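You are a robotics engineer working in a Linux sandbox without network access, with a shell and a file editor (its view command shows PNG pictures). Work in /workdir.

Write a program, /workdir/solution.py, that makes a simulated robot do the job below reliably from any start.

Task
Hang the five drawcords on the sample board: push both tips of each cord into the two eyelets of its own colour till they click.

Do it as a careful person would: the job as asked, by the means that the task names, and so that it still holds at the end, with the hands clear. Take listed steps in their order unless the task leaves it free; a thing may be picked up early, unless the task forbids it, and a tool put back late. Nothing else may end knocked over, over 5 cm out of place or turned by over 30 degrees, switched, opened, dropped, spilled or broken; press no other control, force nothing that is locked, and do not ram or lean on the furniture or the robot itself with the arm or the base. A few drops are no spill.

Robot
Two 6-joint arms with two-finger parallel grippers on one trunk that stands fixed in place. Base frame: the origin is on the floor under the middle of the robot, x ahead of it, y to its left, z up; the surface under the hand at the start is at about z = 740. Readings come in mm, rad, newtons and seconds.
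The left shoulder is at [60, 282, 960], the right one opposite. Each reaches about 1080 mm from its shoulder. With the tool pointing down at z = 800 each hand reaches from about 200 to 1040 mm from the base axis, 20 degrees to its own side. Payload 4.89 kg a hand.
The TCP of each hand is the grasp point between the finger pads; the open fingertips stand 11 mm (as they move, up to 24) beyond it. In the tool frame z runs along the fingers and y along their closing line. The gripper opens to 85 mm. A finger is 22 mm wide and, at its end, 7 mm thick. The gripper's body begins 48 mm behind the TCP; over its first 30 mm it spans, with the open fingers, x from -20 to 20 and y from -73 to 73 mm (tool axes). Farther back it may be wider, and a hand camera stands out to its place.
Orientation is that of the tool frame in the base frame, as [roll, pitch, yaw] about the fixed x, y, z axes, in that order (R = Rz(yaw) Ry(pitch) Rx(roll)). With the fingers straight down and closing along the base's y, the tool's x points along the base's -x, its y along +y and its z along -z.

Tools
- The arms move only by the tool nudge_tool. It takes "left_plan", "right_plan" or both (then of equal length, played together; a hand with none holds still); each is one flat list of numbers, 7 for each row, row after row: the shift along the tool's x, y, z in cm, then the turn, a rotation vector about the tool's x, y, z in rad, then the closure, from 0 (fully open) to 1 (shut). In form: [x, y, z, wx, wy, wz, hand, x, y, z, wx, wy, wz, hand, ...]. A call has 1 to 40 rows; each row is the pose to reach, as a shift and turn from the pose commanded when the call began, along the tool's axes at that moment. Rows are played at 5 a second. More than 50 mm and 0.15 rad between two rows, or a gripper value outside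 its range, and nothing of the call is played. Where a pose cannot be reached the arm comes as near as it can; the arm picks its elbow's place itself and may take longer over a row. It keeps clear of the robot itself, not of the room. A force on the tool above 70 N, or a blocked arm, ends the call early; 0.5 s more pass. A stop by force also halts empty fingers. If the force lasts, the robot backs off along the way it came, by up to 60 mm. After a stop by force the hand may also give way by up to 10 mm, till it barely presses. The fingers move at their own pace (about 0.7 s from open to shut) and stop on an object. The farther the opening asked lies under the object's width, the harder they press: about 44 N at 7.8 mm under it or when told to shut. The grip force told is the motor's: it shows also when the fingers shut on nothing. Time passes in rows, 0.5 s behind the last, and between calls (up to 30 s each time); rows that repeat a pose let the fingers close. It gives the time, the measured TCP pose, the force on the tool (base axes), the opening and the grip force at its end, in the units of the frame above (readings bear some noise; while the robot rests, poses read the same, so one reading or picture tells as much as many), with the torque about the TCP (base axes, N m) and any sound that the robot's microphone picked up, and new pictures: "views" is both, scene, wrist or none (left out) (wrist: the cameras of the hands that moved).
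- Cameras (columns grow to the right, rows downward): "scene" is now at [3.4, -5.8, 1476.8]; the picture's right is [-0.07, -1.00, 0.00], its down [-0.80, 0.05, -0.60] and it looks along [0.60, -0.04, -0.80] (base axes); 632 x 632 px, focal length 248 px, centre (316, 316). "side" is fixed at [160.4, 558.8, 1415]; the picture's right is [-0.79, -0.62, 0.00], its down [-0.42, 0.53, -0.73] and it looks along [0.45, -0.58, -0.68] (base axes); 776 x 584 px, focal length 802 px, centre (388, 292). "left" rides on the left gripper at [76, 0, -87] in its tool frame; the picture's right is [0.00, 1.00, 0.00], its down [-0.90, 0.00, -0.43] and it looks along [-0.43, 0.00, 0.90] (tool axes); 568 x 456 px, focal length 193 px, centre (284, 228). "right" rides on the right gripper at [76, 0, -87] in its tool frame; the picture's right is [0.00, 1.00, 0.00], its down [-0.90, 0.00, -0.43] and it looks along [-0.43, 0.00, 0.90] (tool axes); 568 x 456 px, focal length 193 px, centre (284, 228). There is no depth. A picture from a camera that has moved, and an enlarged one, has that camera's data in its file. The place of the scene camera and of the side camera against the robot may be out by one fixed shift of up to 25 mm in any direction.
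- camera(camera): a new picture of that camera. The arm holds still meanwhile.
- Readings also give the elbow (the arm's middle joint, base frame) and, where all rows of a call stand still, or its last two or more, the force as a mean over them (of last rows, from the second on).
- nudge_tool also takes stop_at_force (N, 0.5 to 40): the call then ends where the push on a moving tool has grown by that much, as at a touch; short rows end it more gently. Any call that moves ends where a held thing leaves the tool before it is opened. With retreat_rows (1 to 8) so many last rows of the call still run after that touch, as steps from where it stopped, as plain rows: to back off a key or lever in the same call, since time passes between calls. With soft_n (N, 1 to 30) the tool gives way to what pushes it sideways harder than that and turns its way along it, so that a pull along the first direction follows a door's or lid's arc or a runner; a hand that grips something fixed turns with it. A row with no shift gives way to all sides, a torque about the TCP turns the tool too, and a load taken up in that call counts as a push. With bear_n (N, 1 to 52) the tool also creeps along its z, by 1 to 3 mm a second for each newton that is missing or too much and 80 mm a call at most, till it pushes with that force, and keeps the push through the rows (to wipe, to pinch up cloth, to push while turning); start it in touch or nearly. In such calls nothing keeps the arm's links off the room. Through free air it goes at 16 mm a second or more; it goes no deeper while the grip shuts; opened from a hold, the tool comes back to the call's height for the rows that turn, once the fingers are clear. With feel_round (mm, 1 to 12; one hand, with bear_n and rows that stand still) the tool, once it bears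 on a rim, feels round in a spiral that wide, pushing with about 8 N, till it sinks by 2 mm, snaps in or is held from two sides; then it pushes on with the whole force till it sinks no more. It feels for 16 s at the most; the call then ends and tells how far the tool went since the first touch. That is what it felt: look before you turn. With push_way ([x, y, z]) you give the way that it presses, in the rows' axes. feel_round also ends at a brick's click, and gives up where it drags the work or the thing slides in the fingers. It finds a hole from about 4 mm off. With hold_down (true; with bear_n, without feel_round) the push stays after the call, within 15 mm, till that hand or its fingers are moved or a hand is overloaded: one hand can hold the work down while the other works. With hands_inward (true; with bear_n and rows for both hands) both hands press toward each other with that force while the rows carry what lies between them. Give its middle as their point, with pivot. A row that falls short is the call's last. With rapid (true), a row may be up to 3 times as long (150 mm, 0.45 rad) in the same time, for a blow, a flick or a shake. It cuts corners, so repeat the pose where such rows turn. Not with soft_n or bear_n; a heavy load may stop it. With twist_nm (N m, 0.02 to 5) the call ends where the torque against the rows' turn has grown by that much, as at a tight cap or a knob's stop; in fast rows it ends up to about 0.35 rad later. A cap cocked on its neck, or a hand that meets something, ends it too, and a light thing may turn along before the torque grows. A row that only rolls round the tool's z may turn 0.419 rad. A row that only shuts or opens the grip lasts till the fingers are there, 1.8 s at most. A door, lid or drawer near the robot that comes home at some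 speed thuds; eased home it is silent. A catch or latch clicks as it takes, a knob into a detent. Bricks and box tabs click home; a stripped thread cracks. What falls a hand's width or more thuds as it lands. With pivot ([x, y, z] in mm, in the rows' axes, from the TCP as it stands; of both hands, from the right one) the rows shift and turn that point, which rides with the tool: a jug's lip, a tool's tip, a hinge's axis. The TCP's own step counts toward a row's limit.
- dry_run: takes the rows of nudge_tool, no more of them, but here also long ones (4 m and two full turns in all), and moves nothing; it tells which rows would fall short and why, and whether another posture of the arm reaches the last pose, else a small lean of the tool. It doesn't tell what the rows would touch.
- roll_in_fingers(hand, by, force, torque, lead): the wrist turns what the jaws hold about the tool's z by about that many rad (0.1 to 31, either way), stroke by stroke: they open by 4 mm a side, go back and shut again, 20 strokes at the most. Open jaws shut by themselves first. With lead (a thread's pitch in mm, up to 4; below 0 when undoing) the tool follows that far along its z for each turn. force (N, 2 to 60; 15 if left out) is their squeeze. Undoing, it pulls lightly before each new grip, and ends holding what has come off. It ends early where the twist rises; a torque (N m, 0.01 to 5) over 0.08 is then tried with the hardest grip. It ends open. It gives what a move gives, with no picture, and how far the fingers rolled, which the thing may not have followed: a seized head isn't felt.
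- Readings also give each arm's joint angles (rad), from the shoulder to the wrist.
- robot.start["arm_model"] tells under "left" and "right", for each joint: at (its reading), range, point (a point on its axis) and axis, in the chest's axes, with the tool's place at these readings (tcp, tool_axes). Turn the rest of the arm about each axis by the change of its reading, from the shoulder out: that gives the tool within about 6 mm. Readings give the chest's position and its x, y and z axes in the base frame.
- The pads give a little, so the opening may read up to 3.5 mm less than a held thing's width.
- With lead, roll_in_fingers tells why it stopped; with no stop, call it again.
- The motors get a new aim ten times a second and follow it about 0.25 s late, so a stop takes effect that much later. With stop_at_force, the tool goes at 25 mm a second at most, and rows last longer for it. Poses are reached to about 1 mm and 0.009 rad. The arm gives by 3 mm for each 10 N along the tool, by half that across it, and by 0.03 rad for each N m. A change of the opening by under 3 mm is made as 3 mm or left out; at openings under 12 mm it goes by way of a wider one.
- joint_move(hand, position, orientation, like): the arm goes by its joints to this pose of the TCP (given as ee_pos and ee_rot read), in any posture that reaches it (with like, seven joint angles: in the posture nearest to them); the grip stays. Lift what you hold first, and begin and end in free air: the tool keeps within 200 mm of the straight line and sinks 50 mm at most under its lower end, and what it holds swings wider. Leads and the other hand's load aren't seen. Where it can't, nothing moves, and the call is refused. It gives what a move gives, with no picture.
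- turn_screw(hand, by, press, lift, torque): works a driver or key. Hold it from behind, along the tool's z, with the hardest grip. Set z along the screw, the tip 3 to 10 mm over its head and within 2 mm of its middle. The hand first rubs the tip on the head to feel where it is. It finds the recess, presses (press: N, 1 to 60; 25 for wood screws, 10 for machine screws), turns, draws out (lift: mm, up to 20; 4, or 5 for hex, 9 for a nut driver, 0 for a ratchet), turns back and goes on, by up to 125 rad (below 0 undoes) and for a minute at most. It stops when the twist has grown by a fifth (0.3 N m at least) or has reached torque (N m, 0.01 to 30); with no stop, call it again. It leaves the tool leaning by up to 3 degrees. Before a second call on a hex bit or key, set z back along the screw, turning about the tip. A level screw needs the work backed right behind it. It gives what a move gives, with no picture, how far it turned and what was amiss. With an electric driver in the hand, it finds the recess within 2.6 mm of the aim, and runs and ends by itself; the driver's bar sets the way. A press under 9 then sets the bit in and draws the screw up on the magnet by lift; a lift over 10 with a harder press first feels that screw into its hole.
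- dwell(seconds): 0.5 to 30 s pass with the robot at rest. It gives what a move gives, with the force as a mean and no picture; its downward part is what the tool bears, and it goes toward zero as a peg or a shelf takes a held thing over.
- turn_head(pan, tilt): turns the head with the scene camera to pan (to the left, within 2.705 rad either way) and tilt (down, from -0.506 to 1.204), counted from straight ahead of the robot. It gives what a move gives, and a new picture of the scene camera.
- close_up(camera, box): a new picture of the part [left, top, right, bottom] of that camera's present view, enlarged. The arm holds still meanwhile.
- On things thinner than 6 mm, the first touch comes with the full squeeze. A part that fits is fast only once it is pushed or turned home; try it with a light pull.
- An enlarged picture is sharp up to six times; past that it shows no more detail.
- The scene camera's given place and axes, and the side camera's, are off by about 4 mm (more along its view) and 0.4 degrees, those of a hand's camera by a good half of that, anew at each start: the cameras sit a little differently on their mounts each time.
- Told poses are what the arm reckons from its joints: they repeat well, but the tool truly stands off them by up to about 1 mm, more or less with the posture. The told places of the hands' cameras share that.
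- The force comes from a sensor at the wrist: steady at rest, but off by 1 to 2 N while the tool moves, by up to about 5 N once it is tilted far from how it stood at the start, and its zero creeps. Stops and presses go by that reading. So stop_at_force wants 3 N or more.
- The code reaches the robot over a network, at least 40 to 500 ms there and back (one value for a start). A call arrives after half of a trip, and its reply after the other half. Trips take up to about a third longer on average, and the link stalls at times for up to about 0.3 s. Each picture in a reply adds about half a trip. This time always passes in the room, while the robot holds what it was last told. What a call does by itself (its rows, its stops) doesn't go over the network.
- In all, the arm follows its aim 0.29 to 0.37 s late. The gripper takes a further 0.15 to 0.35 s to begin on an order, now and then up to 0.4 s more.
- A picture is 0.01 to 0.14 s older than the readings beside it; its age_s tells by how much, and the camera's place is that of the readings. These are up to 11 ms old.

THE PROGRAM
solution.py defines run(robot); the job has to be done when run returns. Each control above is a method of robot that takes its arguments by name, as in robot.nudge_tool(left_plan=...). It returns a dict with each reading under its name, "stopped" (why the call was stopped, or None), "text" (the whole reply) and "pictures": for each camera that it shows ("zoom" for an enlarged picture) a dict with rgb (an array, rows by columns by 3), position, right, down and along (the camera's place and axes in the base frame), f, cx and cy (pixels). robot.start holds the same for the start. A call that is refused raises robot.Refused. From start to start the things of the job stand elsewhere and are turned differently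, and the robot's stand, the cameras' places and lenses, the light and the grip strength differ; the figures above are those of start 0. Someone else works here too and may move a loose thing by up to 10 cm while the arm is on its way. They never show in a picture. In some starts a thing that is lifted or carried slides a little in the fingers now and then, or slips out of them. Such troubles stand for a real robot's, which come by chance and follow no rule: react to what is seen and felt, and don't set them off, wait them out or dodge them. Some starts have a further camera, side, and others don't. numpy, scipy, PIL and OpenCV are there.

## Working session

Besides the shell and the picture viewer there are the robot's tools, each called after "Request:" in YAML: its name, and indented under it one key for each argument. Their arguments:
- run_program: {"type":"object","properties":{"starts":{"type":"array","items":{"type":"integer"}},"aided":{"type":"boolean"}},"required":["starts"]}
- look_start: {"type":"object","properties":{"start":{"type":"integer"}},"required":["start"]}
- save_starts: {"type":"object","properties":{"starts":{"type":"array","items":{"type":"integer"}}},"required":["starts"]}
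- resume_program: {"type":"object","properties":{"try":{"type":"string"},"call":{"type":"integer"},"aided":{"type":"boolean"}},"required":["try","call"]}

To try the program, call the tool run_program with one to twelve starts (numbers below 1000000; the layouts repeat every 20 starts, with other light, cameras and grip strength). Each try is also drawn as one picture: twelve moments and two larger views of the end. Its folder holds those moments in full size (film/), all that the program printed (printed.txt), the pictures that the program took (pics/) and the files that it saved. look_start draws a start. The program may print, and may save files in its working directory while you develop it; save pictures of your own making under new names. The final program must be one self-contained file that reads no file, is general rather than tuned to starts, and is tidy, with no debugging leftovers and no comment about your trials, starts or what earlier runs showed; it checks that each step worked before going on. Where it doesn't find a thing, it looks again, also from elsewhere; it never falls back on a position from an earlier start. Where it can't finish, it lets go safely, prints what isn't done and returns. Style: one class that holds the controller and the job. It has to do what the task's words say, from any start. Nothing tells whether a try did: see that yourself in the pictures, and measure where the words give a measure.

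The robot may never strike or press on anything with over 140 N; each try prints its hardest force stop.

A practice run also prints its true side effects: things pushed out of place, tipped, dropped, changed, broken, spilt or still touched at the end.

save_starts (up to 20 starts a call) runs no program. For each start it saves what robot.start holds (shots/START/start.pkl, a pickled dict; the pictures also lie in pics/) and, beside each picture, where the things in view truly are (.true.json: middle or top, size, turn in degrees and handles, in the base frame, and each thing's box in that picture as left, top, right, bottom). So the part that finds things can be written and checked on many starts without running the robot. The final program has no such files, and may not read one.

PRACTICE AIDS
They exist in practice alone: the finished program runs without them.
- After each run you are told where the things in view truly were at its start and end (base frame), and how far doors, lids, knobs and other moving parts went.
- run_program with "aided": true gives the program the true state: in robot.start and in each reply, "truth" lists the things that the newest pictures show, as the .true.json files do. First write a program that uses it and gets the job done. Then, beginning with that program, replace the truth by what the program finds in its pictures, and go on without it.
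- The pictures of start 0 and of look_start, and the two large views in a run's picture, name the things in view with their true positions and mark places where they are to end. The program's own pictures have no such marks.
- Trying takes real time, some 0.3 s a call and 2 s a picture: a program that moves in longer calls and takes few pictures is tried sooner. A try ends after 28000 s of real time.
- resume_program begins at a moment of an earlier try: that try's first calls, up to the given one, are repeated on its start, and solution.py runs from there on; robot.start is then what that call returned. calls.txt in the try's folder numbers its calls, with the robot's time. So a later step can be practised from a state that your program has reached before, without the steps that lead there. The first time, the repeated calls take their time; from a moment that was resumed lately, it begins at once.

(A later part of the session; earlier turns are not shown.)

View /workdir/view/b.png

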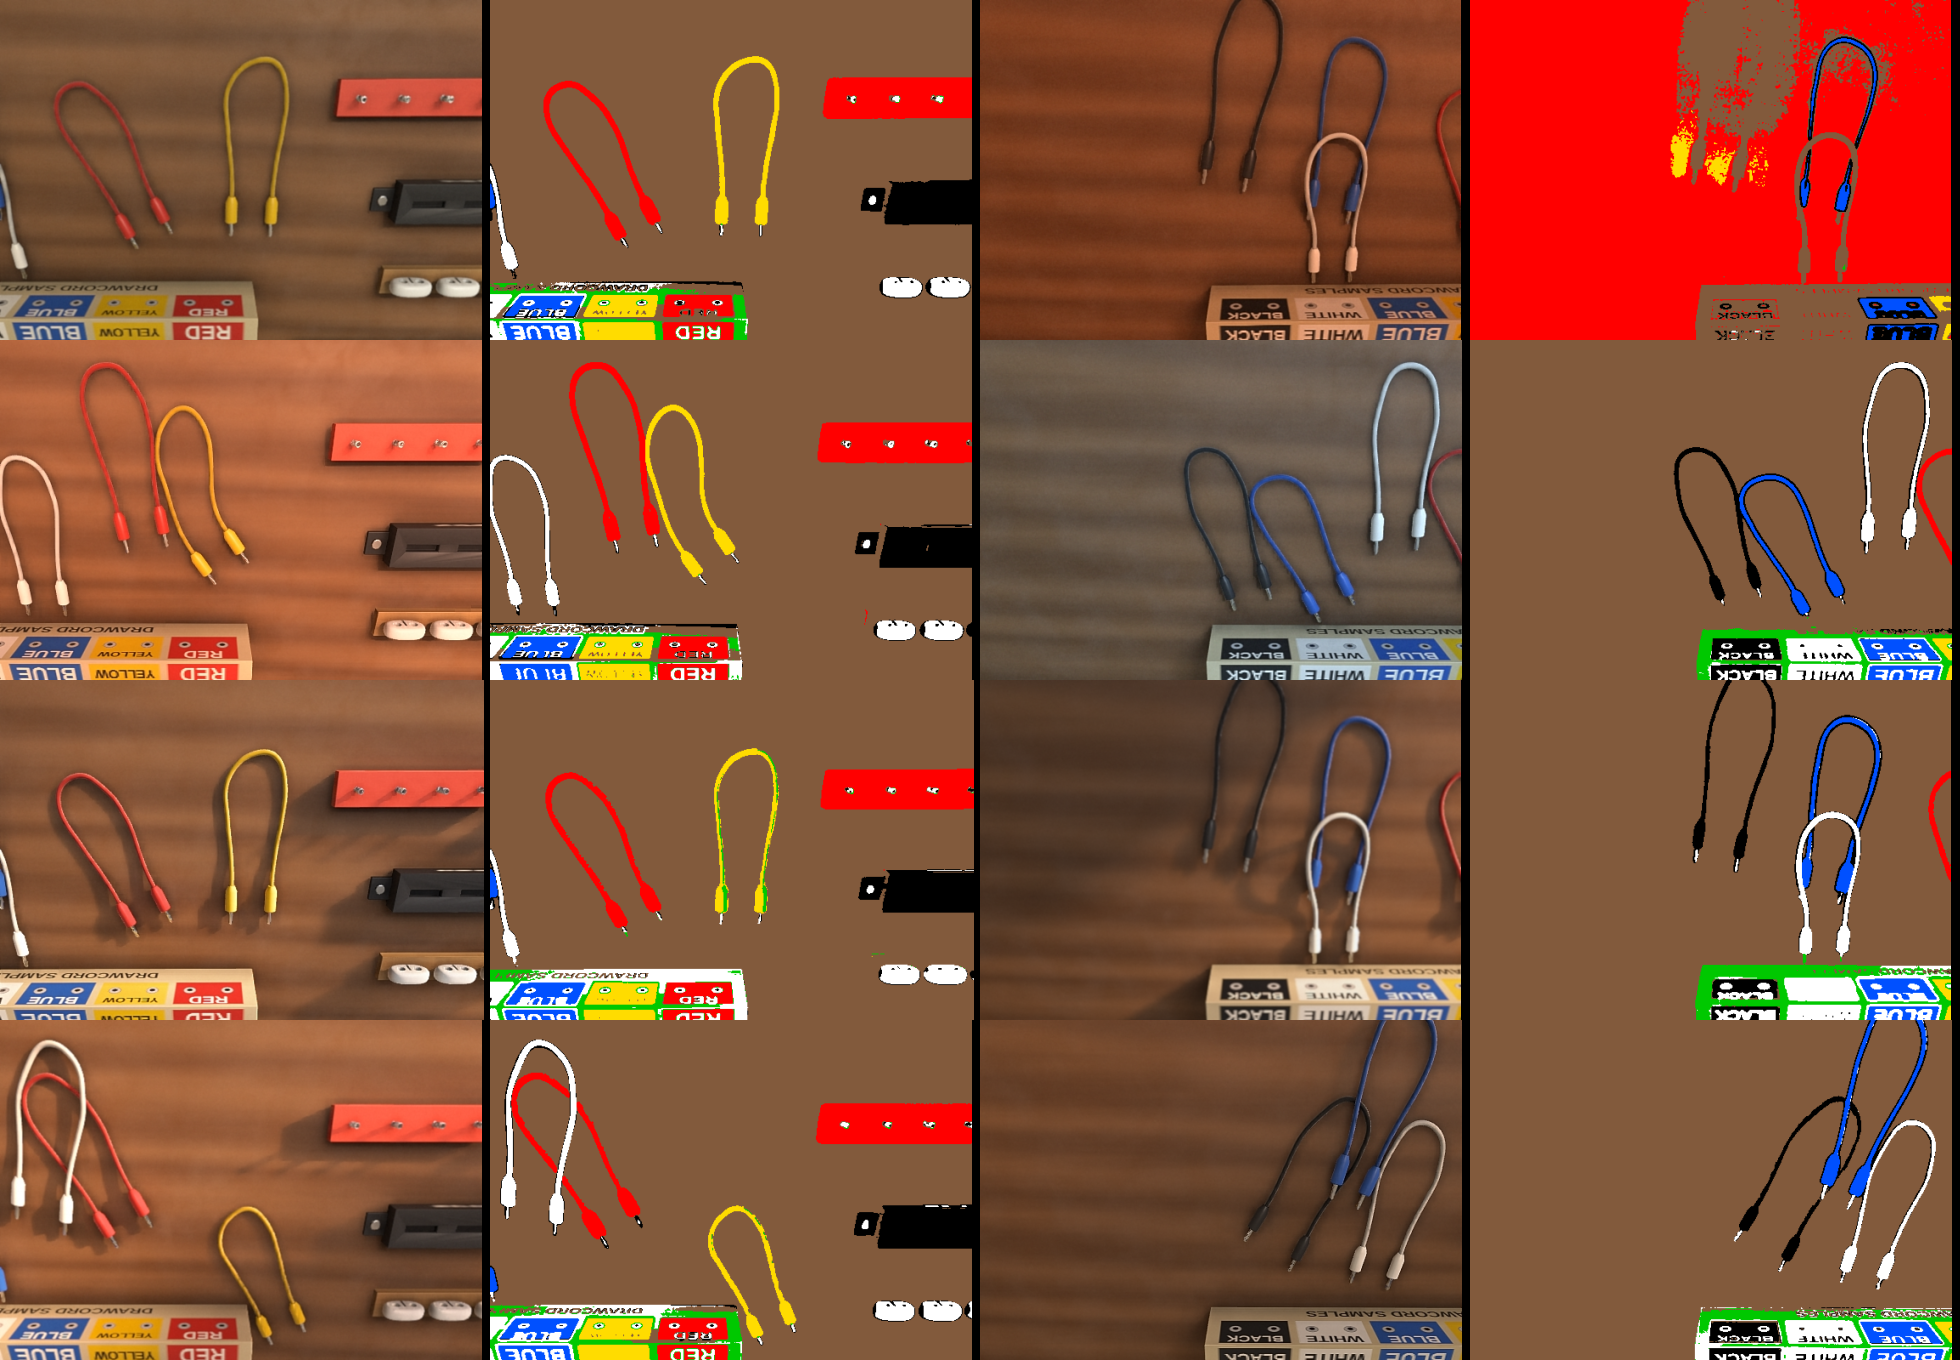

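```bash
cd /workdir && ls && ls runs | tail -20 && wc -l hanger.py && sed -n 1,420p hanger.py
```

```text
__pycache__
brief.sh
build.sh
closeups.py
cordpics.py
data.py
dev.py
ed.py
exp.py
exp2.py
exp3.py
exp4.py
exp5.py
exp6.py
hanger.py
hanger_v2.py
hanger_v3.py
hanger_v4.py
hanger_v5.py
lab.py
mont.py
off.py
pics
rank.py
resume.py
runs
sheet.py
shots
show.sh
solution.py
solution_v1.py
start0
t1.py
t10.py
t2.py
t3.py
t4.py
t5.py
t6.py
t7.py
t8.py
t9.py
tv.py
tv2.py
tv3.py
util.py
view
vis.py
xlib.py
zoomboard.py
048_start55
049_start55
050_start55
051_start55
052_start55
053_start55
054_start131
054_start135
054_start71
054_start75
054_start91
054_start95
064_start224
064_start238
064_start255
064_start258
064_start269
064_start335
064_start363
064_start370
1127 hanger.py
"""Hang the five drawcords on the sample board.

The robot maps the table with its hand cameras, does one step and maps it again. A step either lays a cord
aside, or plugs a cord's first tip and leaves the second one lying in front of it, or plugs that second tip.
A kinked cord is combed straight in between, while it hangs by its first tip.

Lengths are in mm and angles in rad. A spot is (x, y, yaw) on the table, a pose is (x, y, z, yaw, pitch, roll)
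counted from fingers straight down, and a table map is an array with one cell for each square millimetre.
"""
from functools import cache
from types import SimpleNamespace

import cv2
import numpy as np
from scipy import ndimage
from scipy.optimize import least_squares
from scipy.spatial.transform import Rotation

COLOURS = ("red", "yellow", "blue", "white", "black")
RED, YELLOW, BLUE, WHITE, BLACK, BARE, OTHER, UNSEEN = range(8)

TABLE_Z = 740.0
MAP_ORIGIN, MAP_SHAPE = np.array([150.0, -550.0]), (950, 1100)
TIP_RADIUS, BARREL_LENGTH, PIN_LENGTH = 6.0, 28.0, 16.0
EYELET_PITCH, EYELET_HEIGHT = 40.0, 52.0
EYELETS = np.array([[0.0, (4.5 - k) * EYELET_PITCH, EYELET_HEIGHT] for k in range(10)])
BOARD_LENGTH, BOARD_DEPTH, BOARD_HEIGHT = 418.0, 25.0, 86.0
LOW, BULKY, TALL = 12.0, 60.0, 300.0  # heights assumed for cords, for other things, and for walls and stands
LOOP_LENGTH, LOOP_WIDTH = 165.0, 90.0  # the strip that a hung cord takes before its eyelets
FREE_TIP = np.array([-175.0, -115.0])  # where the bend in a half-hung cord puts its free tip, from the left eyelet
COMB_END = np.array([-310.0, -140.0])  # where combing a half-hung cord ends, from its eyelet

SIDES = {"left": 1, "right": -1}
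ARM_AXIS, ARM_OFFSET, ARM_SPAN = np.array([60.0, 420.0]), 134.0, 803.0
WRIST_AHEAD, WRIST_LEVEL, WRIST_RANGE = 100.0, 718.0, 2.98
WORK_WIDTH = 340.0  # how far to its own side a hand works
DOWN = np.diag([-1.0, 1.0, -1.0])
FINGER_SIDE, FINGER_PAD, FINGER_END = 11.0, 1.5, 8.0
FINGER_LENGTH = 24.0  # from the TCP to the ends of nearly shut fingers
CLEAR_OF_FINGERS = 0.04  # the slope in a hand's picture below which the fingers may show
WIDE, LOOSE = 0.48, 0.65  # closures: as wide as the next eyelet allows, and letting a bent cord run through
AJAR, SNUG, SHUT = 0.75, 0.82, 1.0  # closures: well clear of a barrel, just clear of it, and gripping
HOLD_BACK = 14.0  # from the front of a barrel to where it is gripped
SLANT = 1.4  # run over drop when a cord is laid down: enough to keep it drawn out
HOVER_Z, CARRY_Z, SURVEY_Z = 880.0, 1090.0, 1120.0
MAX_STEPS, MAX_IDLE = 70, 3


def partner(hand):
    return "left" if hand == "right" else "right"


def turn(yaw):
    """Rotation by yaw about the vertical."""
    return Rotation.from_euler("z", yaw).as_matrix()


def lattice(*axes):
    """All combinations of the given coordinates, as an array of points."""
    return np.stack(np.meshgrid(*axes, indexing="ij"), axis=-1).astype(float)


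def patch(along, across, step=1.0):
    """Points that fill a rectangle given by its two (low, high) ranges."""
    return lattice(*(np.arange(low, high + 0.01, step) for low, high in (along, across))).reshape(-1, 2)


def placed(spot, local):
    """Base-frame places of points given in the level frame of a spot (x, y, yaw); heights count from the table."""
    local = np.asarray(local, float)
    size = local.shape[-1]
    return local @ turn(spot[2])[:size, :size].T + (spot[0], spot[1], TABLE_Z)[:size]


def disc(radius):
    return cv2.getStructuringElement(cv2.MORPH_ELLIPSE, (2 * radius + 1,) * 2)


def grown(mask, radius):
    return cv2.dilate(mask.astype(np.uint8), disc(radius)) > 0


def opened(mask, radius):
    return cv2.morphologyEx(mask.astype(np.uint8), cv2.MORPH_OPEN, disc(radius)) > 0


def sample(grid, places):
    """A table map's values at base-frame places."""
    cells = np.rint(places[..., :2] - MAP_ORIGIN).astype(int)
    return grid[cells[..., 0].clip(0, MAP_SHAPE[0] - 1), cells[..., 1].clip(0, MAP_SHAPE[1] - 1)]


def outline(corners):
    """A table map that is true within the hull of the given places."""
    cells = np.rint(corners[..., 1::-1] - MAP_ORIGIN[::-1]).astype(np.int32).reshape(-1, 2)
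    return cv2.fillConvexPoly(np.zeros(MAP_SHAPE, np.uint8), cv2.convexHull(cells), 1) > 0


def project(view, points):
    """Pixel (column, row) of base-frame points."""
    local = (points - view.position) @ view.axes
    return view.centre + view.f * local[..., :2] / np.maximum(local[..., 2:], 1.0)


def rectify(view, image, points):
    """The image's values at a 2-D lattice of base-frame points; NaN outside the picture."""
    pixels = project(view, points).astype(np.float32)
    return cv2.remap(image, pixels[..., 0], pixels[..., 1], cv2.INTER_LINEAR, borderValue=(np.nan,) * 3)


def tints_of(rgb):
    """Log brightness, log red/green and log blue/green of each pixel, relative to the wood around it."""
    log = np.log(cv2.GaussianBlur(rgb.astype(np.float32), (0, 0), 0.7) + 4.0)
    tints = np.dstack([log[..., 1], log[..., 0] - log[..., 1], log[..., 2] - log[..., 1]])
    brown = (abs(tints[..., 1] - 0.38) < 0.2) & (abs(tints[..., 2] + 0.36) < 0.24)
    overall = np.median(tints[brown] if brown.any() else tints.reshape(-1, 3), axis=0)
    wood = overall
    for _ in range(3):
        weight = (abs(tints - wood) < (0.7, 0.1, 0.1)).all(axis=-1)[..., None].astype(np.float32)
        wood = ((cv2.blur(tints * weight, (61, 61)) + 0.02 * overall)
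                / (cv2.blur(weight, (61, 61))[..., None] + 0.02))
    return tints - wood


def classify(tints):
    """A colour, BARE, OTHER or UNSEEN for each tint."""
    light, red, blue = np.moveaxis(tints, -1, 0)
    cool = blue - red
    return np.select(
        [np.isnan(light), (blue < -0.25) & (light > 0.0), red > 0.17, cool > 0.95,
         (cool > 0.3) & (blue > 0.14) & (light > 0.4), (cool > 0.27) & (light <= 0.4), light > 0.6],
        [UNSEEN, YELLOW, RED, BLUE, WHITE, BLACK, OTHER], BARE).astype(np.uint8)


def steepest(places, slope):
    """Where a slope peaks, to a fraction of a step."""
    peak = int(np.argmax(slope))
    near = slice(max(peak - 6, 0), peak + 7)
    return np.average(places[near], weights=np.maximum(slope[near] - 0.4 * slope[peak], 0.0) + 1e-9)


def mount_error(view, tcp, axes, opening):
    """How far a hand camera truly sits from its told place (tool axes), from the open fingers' grey sides."""
    image = np.log(view.rgb.astype(np.float32) + 4.0)
    edge = opening / 2 + FINGER_PAD
    across, along = edge + np.arange(-8.0, 8.0, 0.1), FINGER_END + np.arange(-9.0, 9.0, 0.1)
    middle = np.arange(-12.0, -4.0, 0.5)

    def brightness(y, z):
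        return rectify(view, image, tcp + lattice([FINGER_SIDE], y, z)[0] @ axes.T).mean(axis=-1)

    sides, ends = [], []
    for sign in (1, -1):
        rim, side, link = (np.nan_to_num(brightness(sign * (across + shift), middle).mean(axis=1))
                           for shift in (0.0, 2.5, 6.5))
        inner = steepest(across, ndimage.gaussian_filter1d(rim, 2.5, order=1) * (side - link).clip(0.0))
        contrast = (brightness(sign * (inner + np.arange(0.5, 2.0, 0.2)), along).mean(axis=0)
                    - brightness(sign * (inner - np.arange(0.4, 1.0, 0.2)), along).mean(axis=0))
        sides.append(sign * inner)
        ends.append(steepest(along, -ndimage.gaussian_filter1d(contrast.clip(0.0), 3.0, order=1)))
    if abs(ends[0] - ends[1]) > 2.5:
        return None
    told = (view.position - tcp) @ axes
    seen = np.array([FINGER_SIDE, np.mean(sides), np.mean(ends)])
    scale = 2 * edge / (sides[0] - sides[1])
    return np.array([FINGER_SIDE, 0.0, FINGER_END]) + scale * (told - seen) - told


def find_panels(view):
    """The board's rough spot and its colours from left to right, or None where the view shows no such row."""
    labels = classify(view.tints).astype(np.float32)
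    marks = np.vstack([lattice([0.0], [-30, 0, 30], [42, 58]).reshape(-1, 3),
                       lattice([5.0, 20.0], [-32, 32], [BOARD_HEIGHT]).reshape(-1, 3)])
    marks = marks + lattice([0.0], np.arange(2, -3, -1) * 2 * EYELET_PITCH, [0.0]).reshape(5, 1, 3)
    places = patch((450, 950), (-250, 250), 5.0)
    best, found = 2.8, None
    for yaw in np.radians(np.arange(-24, 25, 4)):
        points = np.pad(places, ((0, 0), (0, 1)))[:, None] + placed((0, 0, yaw), marks.reshape(-1, 3))
        pixels = project(view, points).astype(np.float32)
        seen = cv2.remap(labels, pixels[..., 0], pixels[..., 1], cv2.INTER_NEAREST, borderValue=UNSEEN)
        shares = np.stack([(seen.reshape(len(places), 5, -1) == colour).mean(axis=2) for colour in range(5)], axis=2)
        order = shares.argmax(axis=2)
        scores = shares.max(axis=2).sum(axis=1) * (np.sort(order, axis=1) == range(5)).all(axis=1)
        index = int(scores.argmax())
        if scores[index] > best:
            best, found = scores[index], (np.append(places[index], yaw), order[index].tolist())
    return found


def fit_eyelets(view, board):
    """The board's spot that puts its ten eyelets where the view shows dark holes in metal rings, or None."""
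    image = np.log(view.rgb.astype(np.float32) + 4.0)
    radius = np.linalg.norm(lattice(*[np.arange(-7.0, 7.1, 0.5)] * 2), axis=-1)
    ring = ((radius > 3.0) & (radius < 5.5)).astype(np.float32)
    hole = (radius < 2.0).astype(np.float32)
    for window in (16.0, 4.0):
        offsets = lattice([0.0], *[np.arange(-window - 7, window + 7.1, 0.5)] * 2)[0]
        pixels = []
        for eyelet in EYELETS:
            points = placed(board, eyelet + offsets)
            seen = np.nan_to_num(rectify(view, image, points).min(axis=-1))
            mean = cv2.filter2D(seen, -1, ring / ring.sum())
            spread = np.sqrt(np.abs(cv2.filter2D(seen ** 2, -1, ring / ring.sum()) - mean ** 2))
            match = (mean - spread - cv2.filter2D(seen, -1, hole / hole.sum()))[14:-14, 14:-14]
            pixels.append(project(view, points[14:-14, 14:-14].reshape(-1, 3)[match.argmax()]))
        fit = least_squares(lambda s: (project(view, placed(s[:3], EYELETS + (0, 0, s[3]))) - pixels).ravel(),
                            np.append(board, 0.0), loss="cauchy", x_scale=(1, 1, 0.005, 1))
        board = fit.x[:3]
    agreeing = np.linalg.norm(fit.fun.reshape(-1, 2), axis=1) < 2.0
    return board if agreeing.sum() >= 8 and abs(fit.x[3]) < 5.0 else None


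def table_edge(view, board):
    """Where the table ends before the board: the first sharp line that runs across the view."""
    along = np.arange(-600.0, -300.0)
    tints = rectify(view, view.tints, placed(board, lattice(along, np.arange(-300.0, 300.0, 3.0), [0.0])[:, :, 0]))
    change = np.linalg.norm(tints[6:] - tints[:-6], axis=-1)
    sharp = (change > 0.2).sum(axis=1) > 0.45 * np.maximum(np.isfinite(change).sum(axis=1), 60)
    return along[3:-3][sharp].max() if sharp.any() else along[0]


def behind_board(camera, board):
    """A table map of what the board covers or hides from a camera at this place, at the tips' height."""
    rays = placed(board, lattice([-2.0, BOARD_DEPTH + 5], [-BOARD_LENGTH / 2 - 3, BOARD_LENGTH / 2 + 3],
                                 [0.0, BOARD_HEIGHT + 4]).reshape(-1, 3)) - camera
    return outline(camera + rays * (TABLE_Z + TIP_RADIUS - camera[2]) / rays[:, 2:])


def table_labels(view, board):
    """A table map of what the view shows at the tips' height, with the board and what it hides left unseen."""
    cells = lattice(*(low + np.arange(size) for low, size in zip(MAP_ORIGIN, MAP_SHAPE)), [TABLE_Z + TIP_RADIUS])
    tints = rectify(view, view.tints, cells[:, :, 0])
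    labels = classify(tints)
    neutral = (labels == WHITE) | (labels == BLACK)
    neutral_near_blue = neutral & grown(labels == BLUE, 1)
    neutral &= ~neutral_near_blue
    light = cv2.GaussianBlur(np.where(neutral, tints[..., 0] - 0.33, 0.0), (0, 0), 1.5)
    labels[neutral] = np.where(light[neutral] > 0.0, WHITE, BLACK)
    labels[neutral_near_blue] = BLUE
    labels[behind_board(view.position, board)] = UNSEEN
    return labels


def find_tips(mask):
    """Up to two spots (x, y, yaw) of the fronts of the tip barrels in one cord's mask, best first."""
    parts = ((1.0, patch((-19, -1), (-4, 4), 2.0)), (0.3, patch((-24, -21), (-2, 2), 2.0)),
             (-0.3, patch((-19, -1), (8, 10), 2.0)), (-0.3, patch((-19, -1), (-10, -8), 2.0)),
             (-0.2, patch((1, 3), (4, 6))), (-0.2, patch((1, 3), (-6, -4))),
             (-0.1, patch((-28, -25), (5, 7))), (-0.1, patch((-28, -25), (-7, -5))),
             (-0.15, patch((19, 29), (-3, 3), 2.0)), (0.3, patch((-2, -1), (-5, 5))))
    shape = np.vstack([points for _, points in parts]) + (10.0, 0.0)
    weights = np.concatenate([np.full(len(points), weight / len(points)) for weight, points in parts])
    tail = lattice(np.arange(-19.0, -35.0, -3.0), np.linspace(-1, 1, 13))
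    tail[..., 1] *= 0.5 * -tail[..., 0] - 7.0
    middles = np.argwhere(cv2.erode(mask.astype(np.uint8), disc(4))) + MAP_ORIGIN
    if not len(middles):
        return []
    yaws = np.radians(np.arange(-180, 180, 4))
    scores = np.stack([sample(mask, middles[:, None] + placed((0, 0, yaw), shape)) @ weights
                       + 0.4 * sample(mask, middles[:, None, None] + placed((0, 0, yaw), tail)).any(axis=2).mean(axis=1)
                       for yaw in yaws], axis=1)
    tips = []
    while len(tips) < 2 and scores.max() > 1.55:
        middle, yaw = np.unravel_index(scores.argmax(), scores.shape)
        near = np.linalg.norm(middles - middles[middle], axis=1)
        good = (scores - scores.max() + 0.06).clip(0.0) * (near < 4)[:, None] * (np.cos(yaws - yaws[yaw]) > 0.9)
        heading = np.angle(good.sum(axis=0) @ np.exp(1j * yaws))
        front = good.sum(axis=1) @ middles / good.sum() + placed((0, 0, heading), (10.0, 0.0))
        tips.append(np.append(front, heading))
        scores[(abs((middles - middles[middle]) @ turn(heading)[:2, :2]) < (18, 8)).all(axis=1)] = 0.0
    return tips


def depth_gauge(view, mask, place):
    """A function that tells how far inside a picture's mask the points near a place are seen, in mm."""
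    depths = ndimage.distance_transform_edt(mask) - ndimage.distance_transform_edt(~mask)
    depths = ndimage.gaussian_filter(depths, 1.5) * ((place - view.position) @ view.axes[:, 2]) / view.f
    return lambda points: ndimage.map_coordinates(depths.T, np.moveaxis(project(view, points), -1, 0), order=1, cval=-9)


def fit_tip(views, colour, spot):
    """The tip near a spot whose outline fits all the views: its grip point's x, y, z, its yaw and its tilt, or None."""
    place = placed(spot, (0.0, 0.0, TIP_RADIUS))
    gauges = [depth_gauge(view, np.isin(classify(view.tints), (colour, WHITE, BLACK, OTHER)), place) for view in views]
    ring = [(5 * np.cos(angle), 5 * np.sin(angle)) for angle in np.arange(8) * np.pi / 4]
    # Points on the barrel's axis, on its rim, on the pin and beyond it; each with the depths that count, and a weight.
    marks = np.array([(x, 0, 0, -9, min(6.5, 16.5 + 0.5 * x, 3 - 0.6 * x), 0.11) for x in range(-26, 0, 3)]
                     + [(-1.5, *side, -3, 0.7, 0.25) for side in ring]
                     + [(x, 0, 0, -2, 1.3, 0.12) for x in (5, 8, 11, 14)]
                     + [(21, *side, -3.5, 0, -0.05) for side in ring])

    def merit(tips):
        axes = Rotation.from_euler("YZ", tips[:, :2:-1] * (1, -1)).as_matrix()
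        points = tips[:, None, :3] + (marks[:, :3] + (HOLD_BACK, 0, 0)) @ axes
        return np.mean([gauge(points).clip(marks[:, 3], marks[:, 4]) @ marks[:, 5] for gauge in gauges], axis=0)

    middles = placed(spot, lattice(*[np.arange(-24, 25, 2)] * 2, np.arange(6, 40, 2)).reshape(-1, 3))
    middles = middles[np.argsort(-np.min([gauge(middles) for gauge in gauges], axis=0))[:80]]
    angles = np.radians(lattice(np.arange(0, 360, 12), np.arange(-72, 73, 12)).reshape(-1, 2))
    tips = np.hstack([np.repeat(middles, len(angles), axis=0), np.tile(angles, (len(middles), 1))])
    random = np.random.default_rng(0)
    for keep, spread in ((1000, 1.5), (300, 1.0), (50, 0.7), (10, 0.4), (3, 0.2)):
        tips = np.repeat(tips[np.argsort(-merit(tips))[:keep]], 12000 // keep, axis=0)
        tips += spread * random.normal(size=tips.shape) * (1.0, 1.0, 1.0, 0.08, 0.08)
    merits = merit(tips)
    return tips[merits.argmax()] if merits.max() > 6.8 else None


def heading(hand, place):
    """The tool's yaw at which the wrist stands in the middle of its range."""
    x, y = place[:2] - ARM_AXIS * (1, SIDES[hand])
    return np.arctan2(y, x) + SIDES[hand] * np.arcsin(ARM_OFFSET / np.hypot(x, y))


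def wrist_yaw(hand, spot):
    """The yaw nearest to the spot's that the wrist can take there."""
    middle = heading(hand, spot)
    return middle + np.clip((spot[2] - middle + np.pi) % (2 * np.pi) - np.pi, -WRIST_RANGE, WRIST_RANGE)


def longest_reach(z):
    """How far from its first axis an arm holds the tool upright at this height."""
    return np.hypot(np.sqrt(ARM_SPAN ** 2 - (z - WRIST_LEVEL) ** 2) + WRIST_AHEAD, ARM_OFFSET)


def reaches(hand, places):
    """Whether the hand can work at these places, clear of the resting hand and of the walls."""
    x, y = places[..., 0], places[..., 1] * SIDES[hand]
    radius = np.hypot(x - ARM_AXIS[0], y - ARM_AXIS[1])
    return (radius > 330.0) & (radius < longest_reach(TABLE_Z + BULKY)) & (y > -140.0) & (y < WORK_WIDTH)


def upright(hand, place, z, yaw):
    """The pose with the fingers straight down over a place, or as near to it as the arm's length and wrist allow."""
    axis = ARM_AXIS * (1, SIDES[hand])
    arm = place[:2] - axis
    place = axis + arm * min(1.0, longest_reach(z) / np.linalg.norm(arm))
    middle = heading(hand, place)
    return np.array([*place, z, np.clip(yaw, middle - WRIST_RANGE, middle + WRIST_RANGE), 0.0, 0.0])


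def tool_axes(pose):
    return Rotation.from_euler("ZYX", pose[3:]).as_matrix() @ DOWN


@cache
def hand_hull(thickness):
    """Points on the underside of a hand that stands on the table, with its fingers round something this thick."""
    inner = thickness / 2 + 3.0
    parts = ((patch((-7, 13), (inner, 19), 2.0), 0.0), (patch((-7, 13), (-19, -inner), 2.0), 0.0),
             (patch((-16, 16), (-44, 44), 4.0), 30.0), (patch((-24, 24), (-68, 68), 4.0), 72.0),
             (patch((-104, 48), (-48, 48), 8.0), 96.0), (patch((-32, 32), (-80, 80), 8.0), 96.0))
    return np.vstack([np.column_stack([points, np.full(len(points), height)]) for points, height in parts])


def hand_fits(heights, spot, thickness, pitch=0.0):
    """Whether the hand can come down at a spot round something this thick without meeting anything."""
    hull = Rotation.from_euler("ZY", (spot[2], pitch)).apply(hand_hull(thickness).copy())
    return (sample(heights, spot[:2] + hull[:, :2]) > hull[:, 2].clip(0.0)).sum() <= 3


def find_cord(mask):
    """The most cord-like group of cells in one colour's mask, or None."""
    count, groups = cv2.connectedComponents(grown(mask, 10).astype(np.uint8))
    thick = np.bincount(groups[opened(mask, 4)], minlength=count)
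    thin = np.bincount(groups[mask], minlength=count) - thick
    scores = (thin + 2 * np.minimum(thick, 600)) * (thin > 0.5 * thick) * (thin > 300)
    return mask & (groups == scores.argmax()) if scores.any() else None


def find_barrels(cord):
    """The middles of a cord's thick parts, the largest first."""
    _, _, sizes, middles = cv2.connectedComponentsWithStats(opened(cord, 4).astype(np.uint8))
    return middles[1:, ::-1][np.argsort(-sizes[1:, cv2.CC_STAT_AREA])] + MAP_ORIGIN


def is_folded(cord, spot):
    """Whether the cord turns sharply aside behind the barrel that lies at this spot."""
    fan = lattice(np.arange(-18.0, -43.0, -3.0), np.linspace(-1, 1, 21))
    fan[..., 1] *= 0.5 * fan[..., 0]
    return sample(cord, placed(spot, fan)).any(axis=1).mean() < 0.6


def pinch_spots(cord):
    """Spots along a cord's bare stretches, those farthest from its tips first."""
    barrels = opened(cord, 4)
    depth = cv2.GaussianBlur(cord.astype(np.float32), (0, 0), 1.5)
    places = np.argwhere((depth > 0.6) & ~grown(barrels, 14))[::3] + MAP_ORIGIN
    yaws = np.radians(np.arange(0, 180, 10))
    line = patch((-11, 11), (0, 0))
    along = np.stack([sample(depth, places[:, None] + placed((0, 0, yaw), line)).mean(axis=1) for yaw in yaws], axis=1)
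    if not len(places):
        return np.zeros((0, 3))
    merit = 60.0 * along.max(axis=1)
    if barrels.any():
        merit += sample(ndimage.distance_transform_edt(~barrels), places).clip(0.0, 125.0)
    order = [index for index in np.argsort(-merit) if along[index].max() > 0.5]
    return np.column_stack([places, yaws[along.argmax(axis=1)]])[order]


class CordHanger:
    """Drives the two arms and hangs the cords. A step that goes wrong raises RuntimeError."""

    def __init__(self, robot):
        self.robot = robot
        self.readings = robot.start
        self.closure = dict.fromkeys(SIDES, 0.0)
        self.mount = {hand: np.zeros(3) for hand in SIDES}
        self.lens = {hand: self.lens_of(hand, robot.start["pictures"][hand]) for hand in SIDES}
        self.snapped = False
        self.board = None
        self.edge = None  # where the table ends, in the board's frame
        self.order = []  # the colours along the board, from left to right
        self.labels = np.full(MAP_SHAPE, UNSEEN, np.uint8)
        self.heights = np.zeros(MAP_SHAPE)
        self.cords = {}  # the cells of each cord that is not hung yet
        self.filled = set()  # the eyelets with a tip in them, as last seen
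        self.clicked = set()  # those whose tip was heard to go home
        self.grip_z = TABLE_Z + FINGER_LENGTH  # the TCP's height when the held thing lay on the table
        self.tilt = 0.0  # how far the held tip points upward when the fingers point straight down
```

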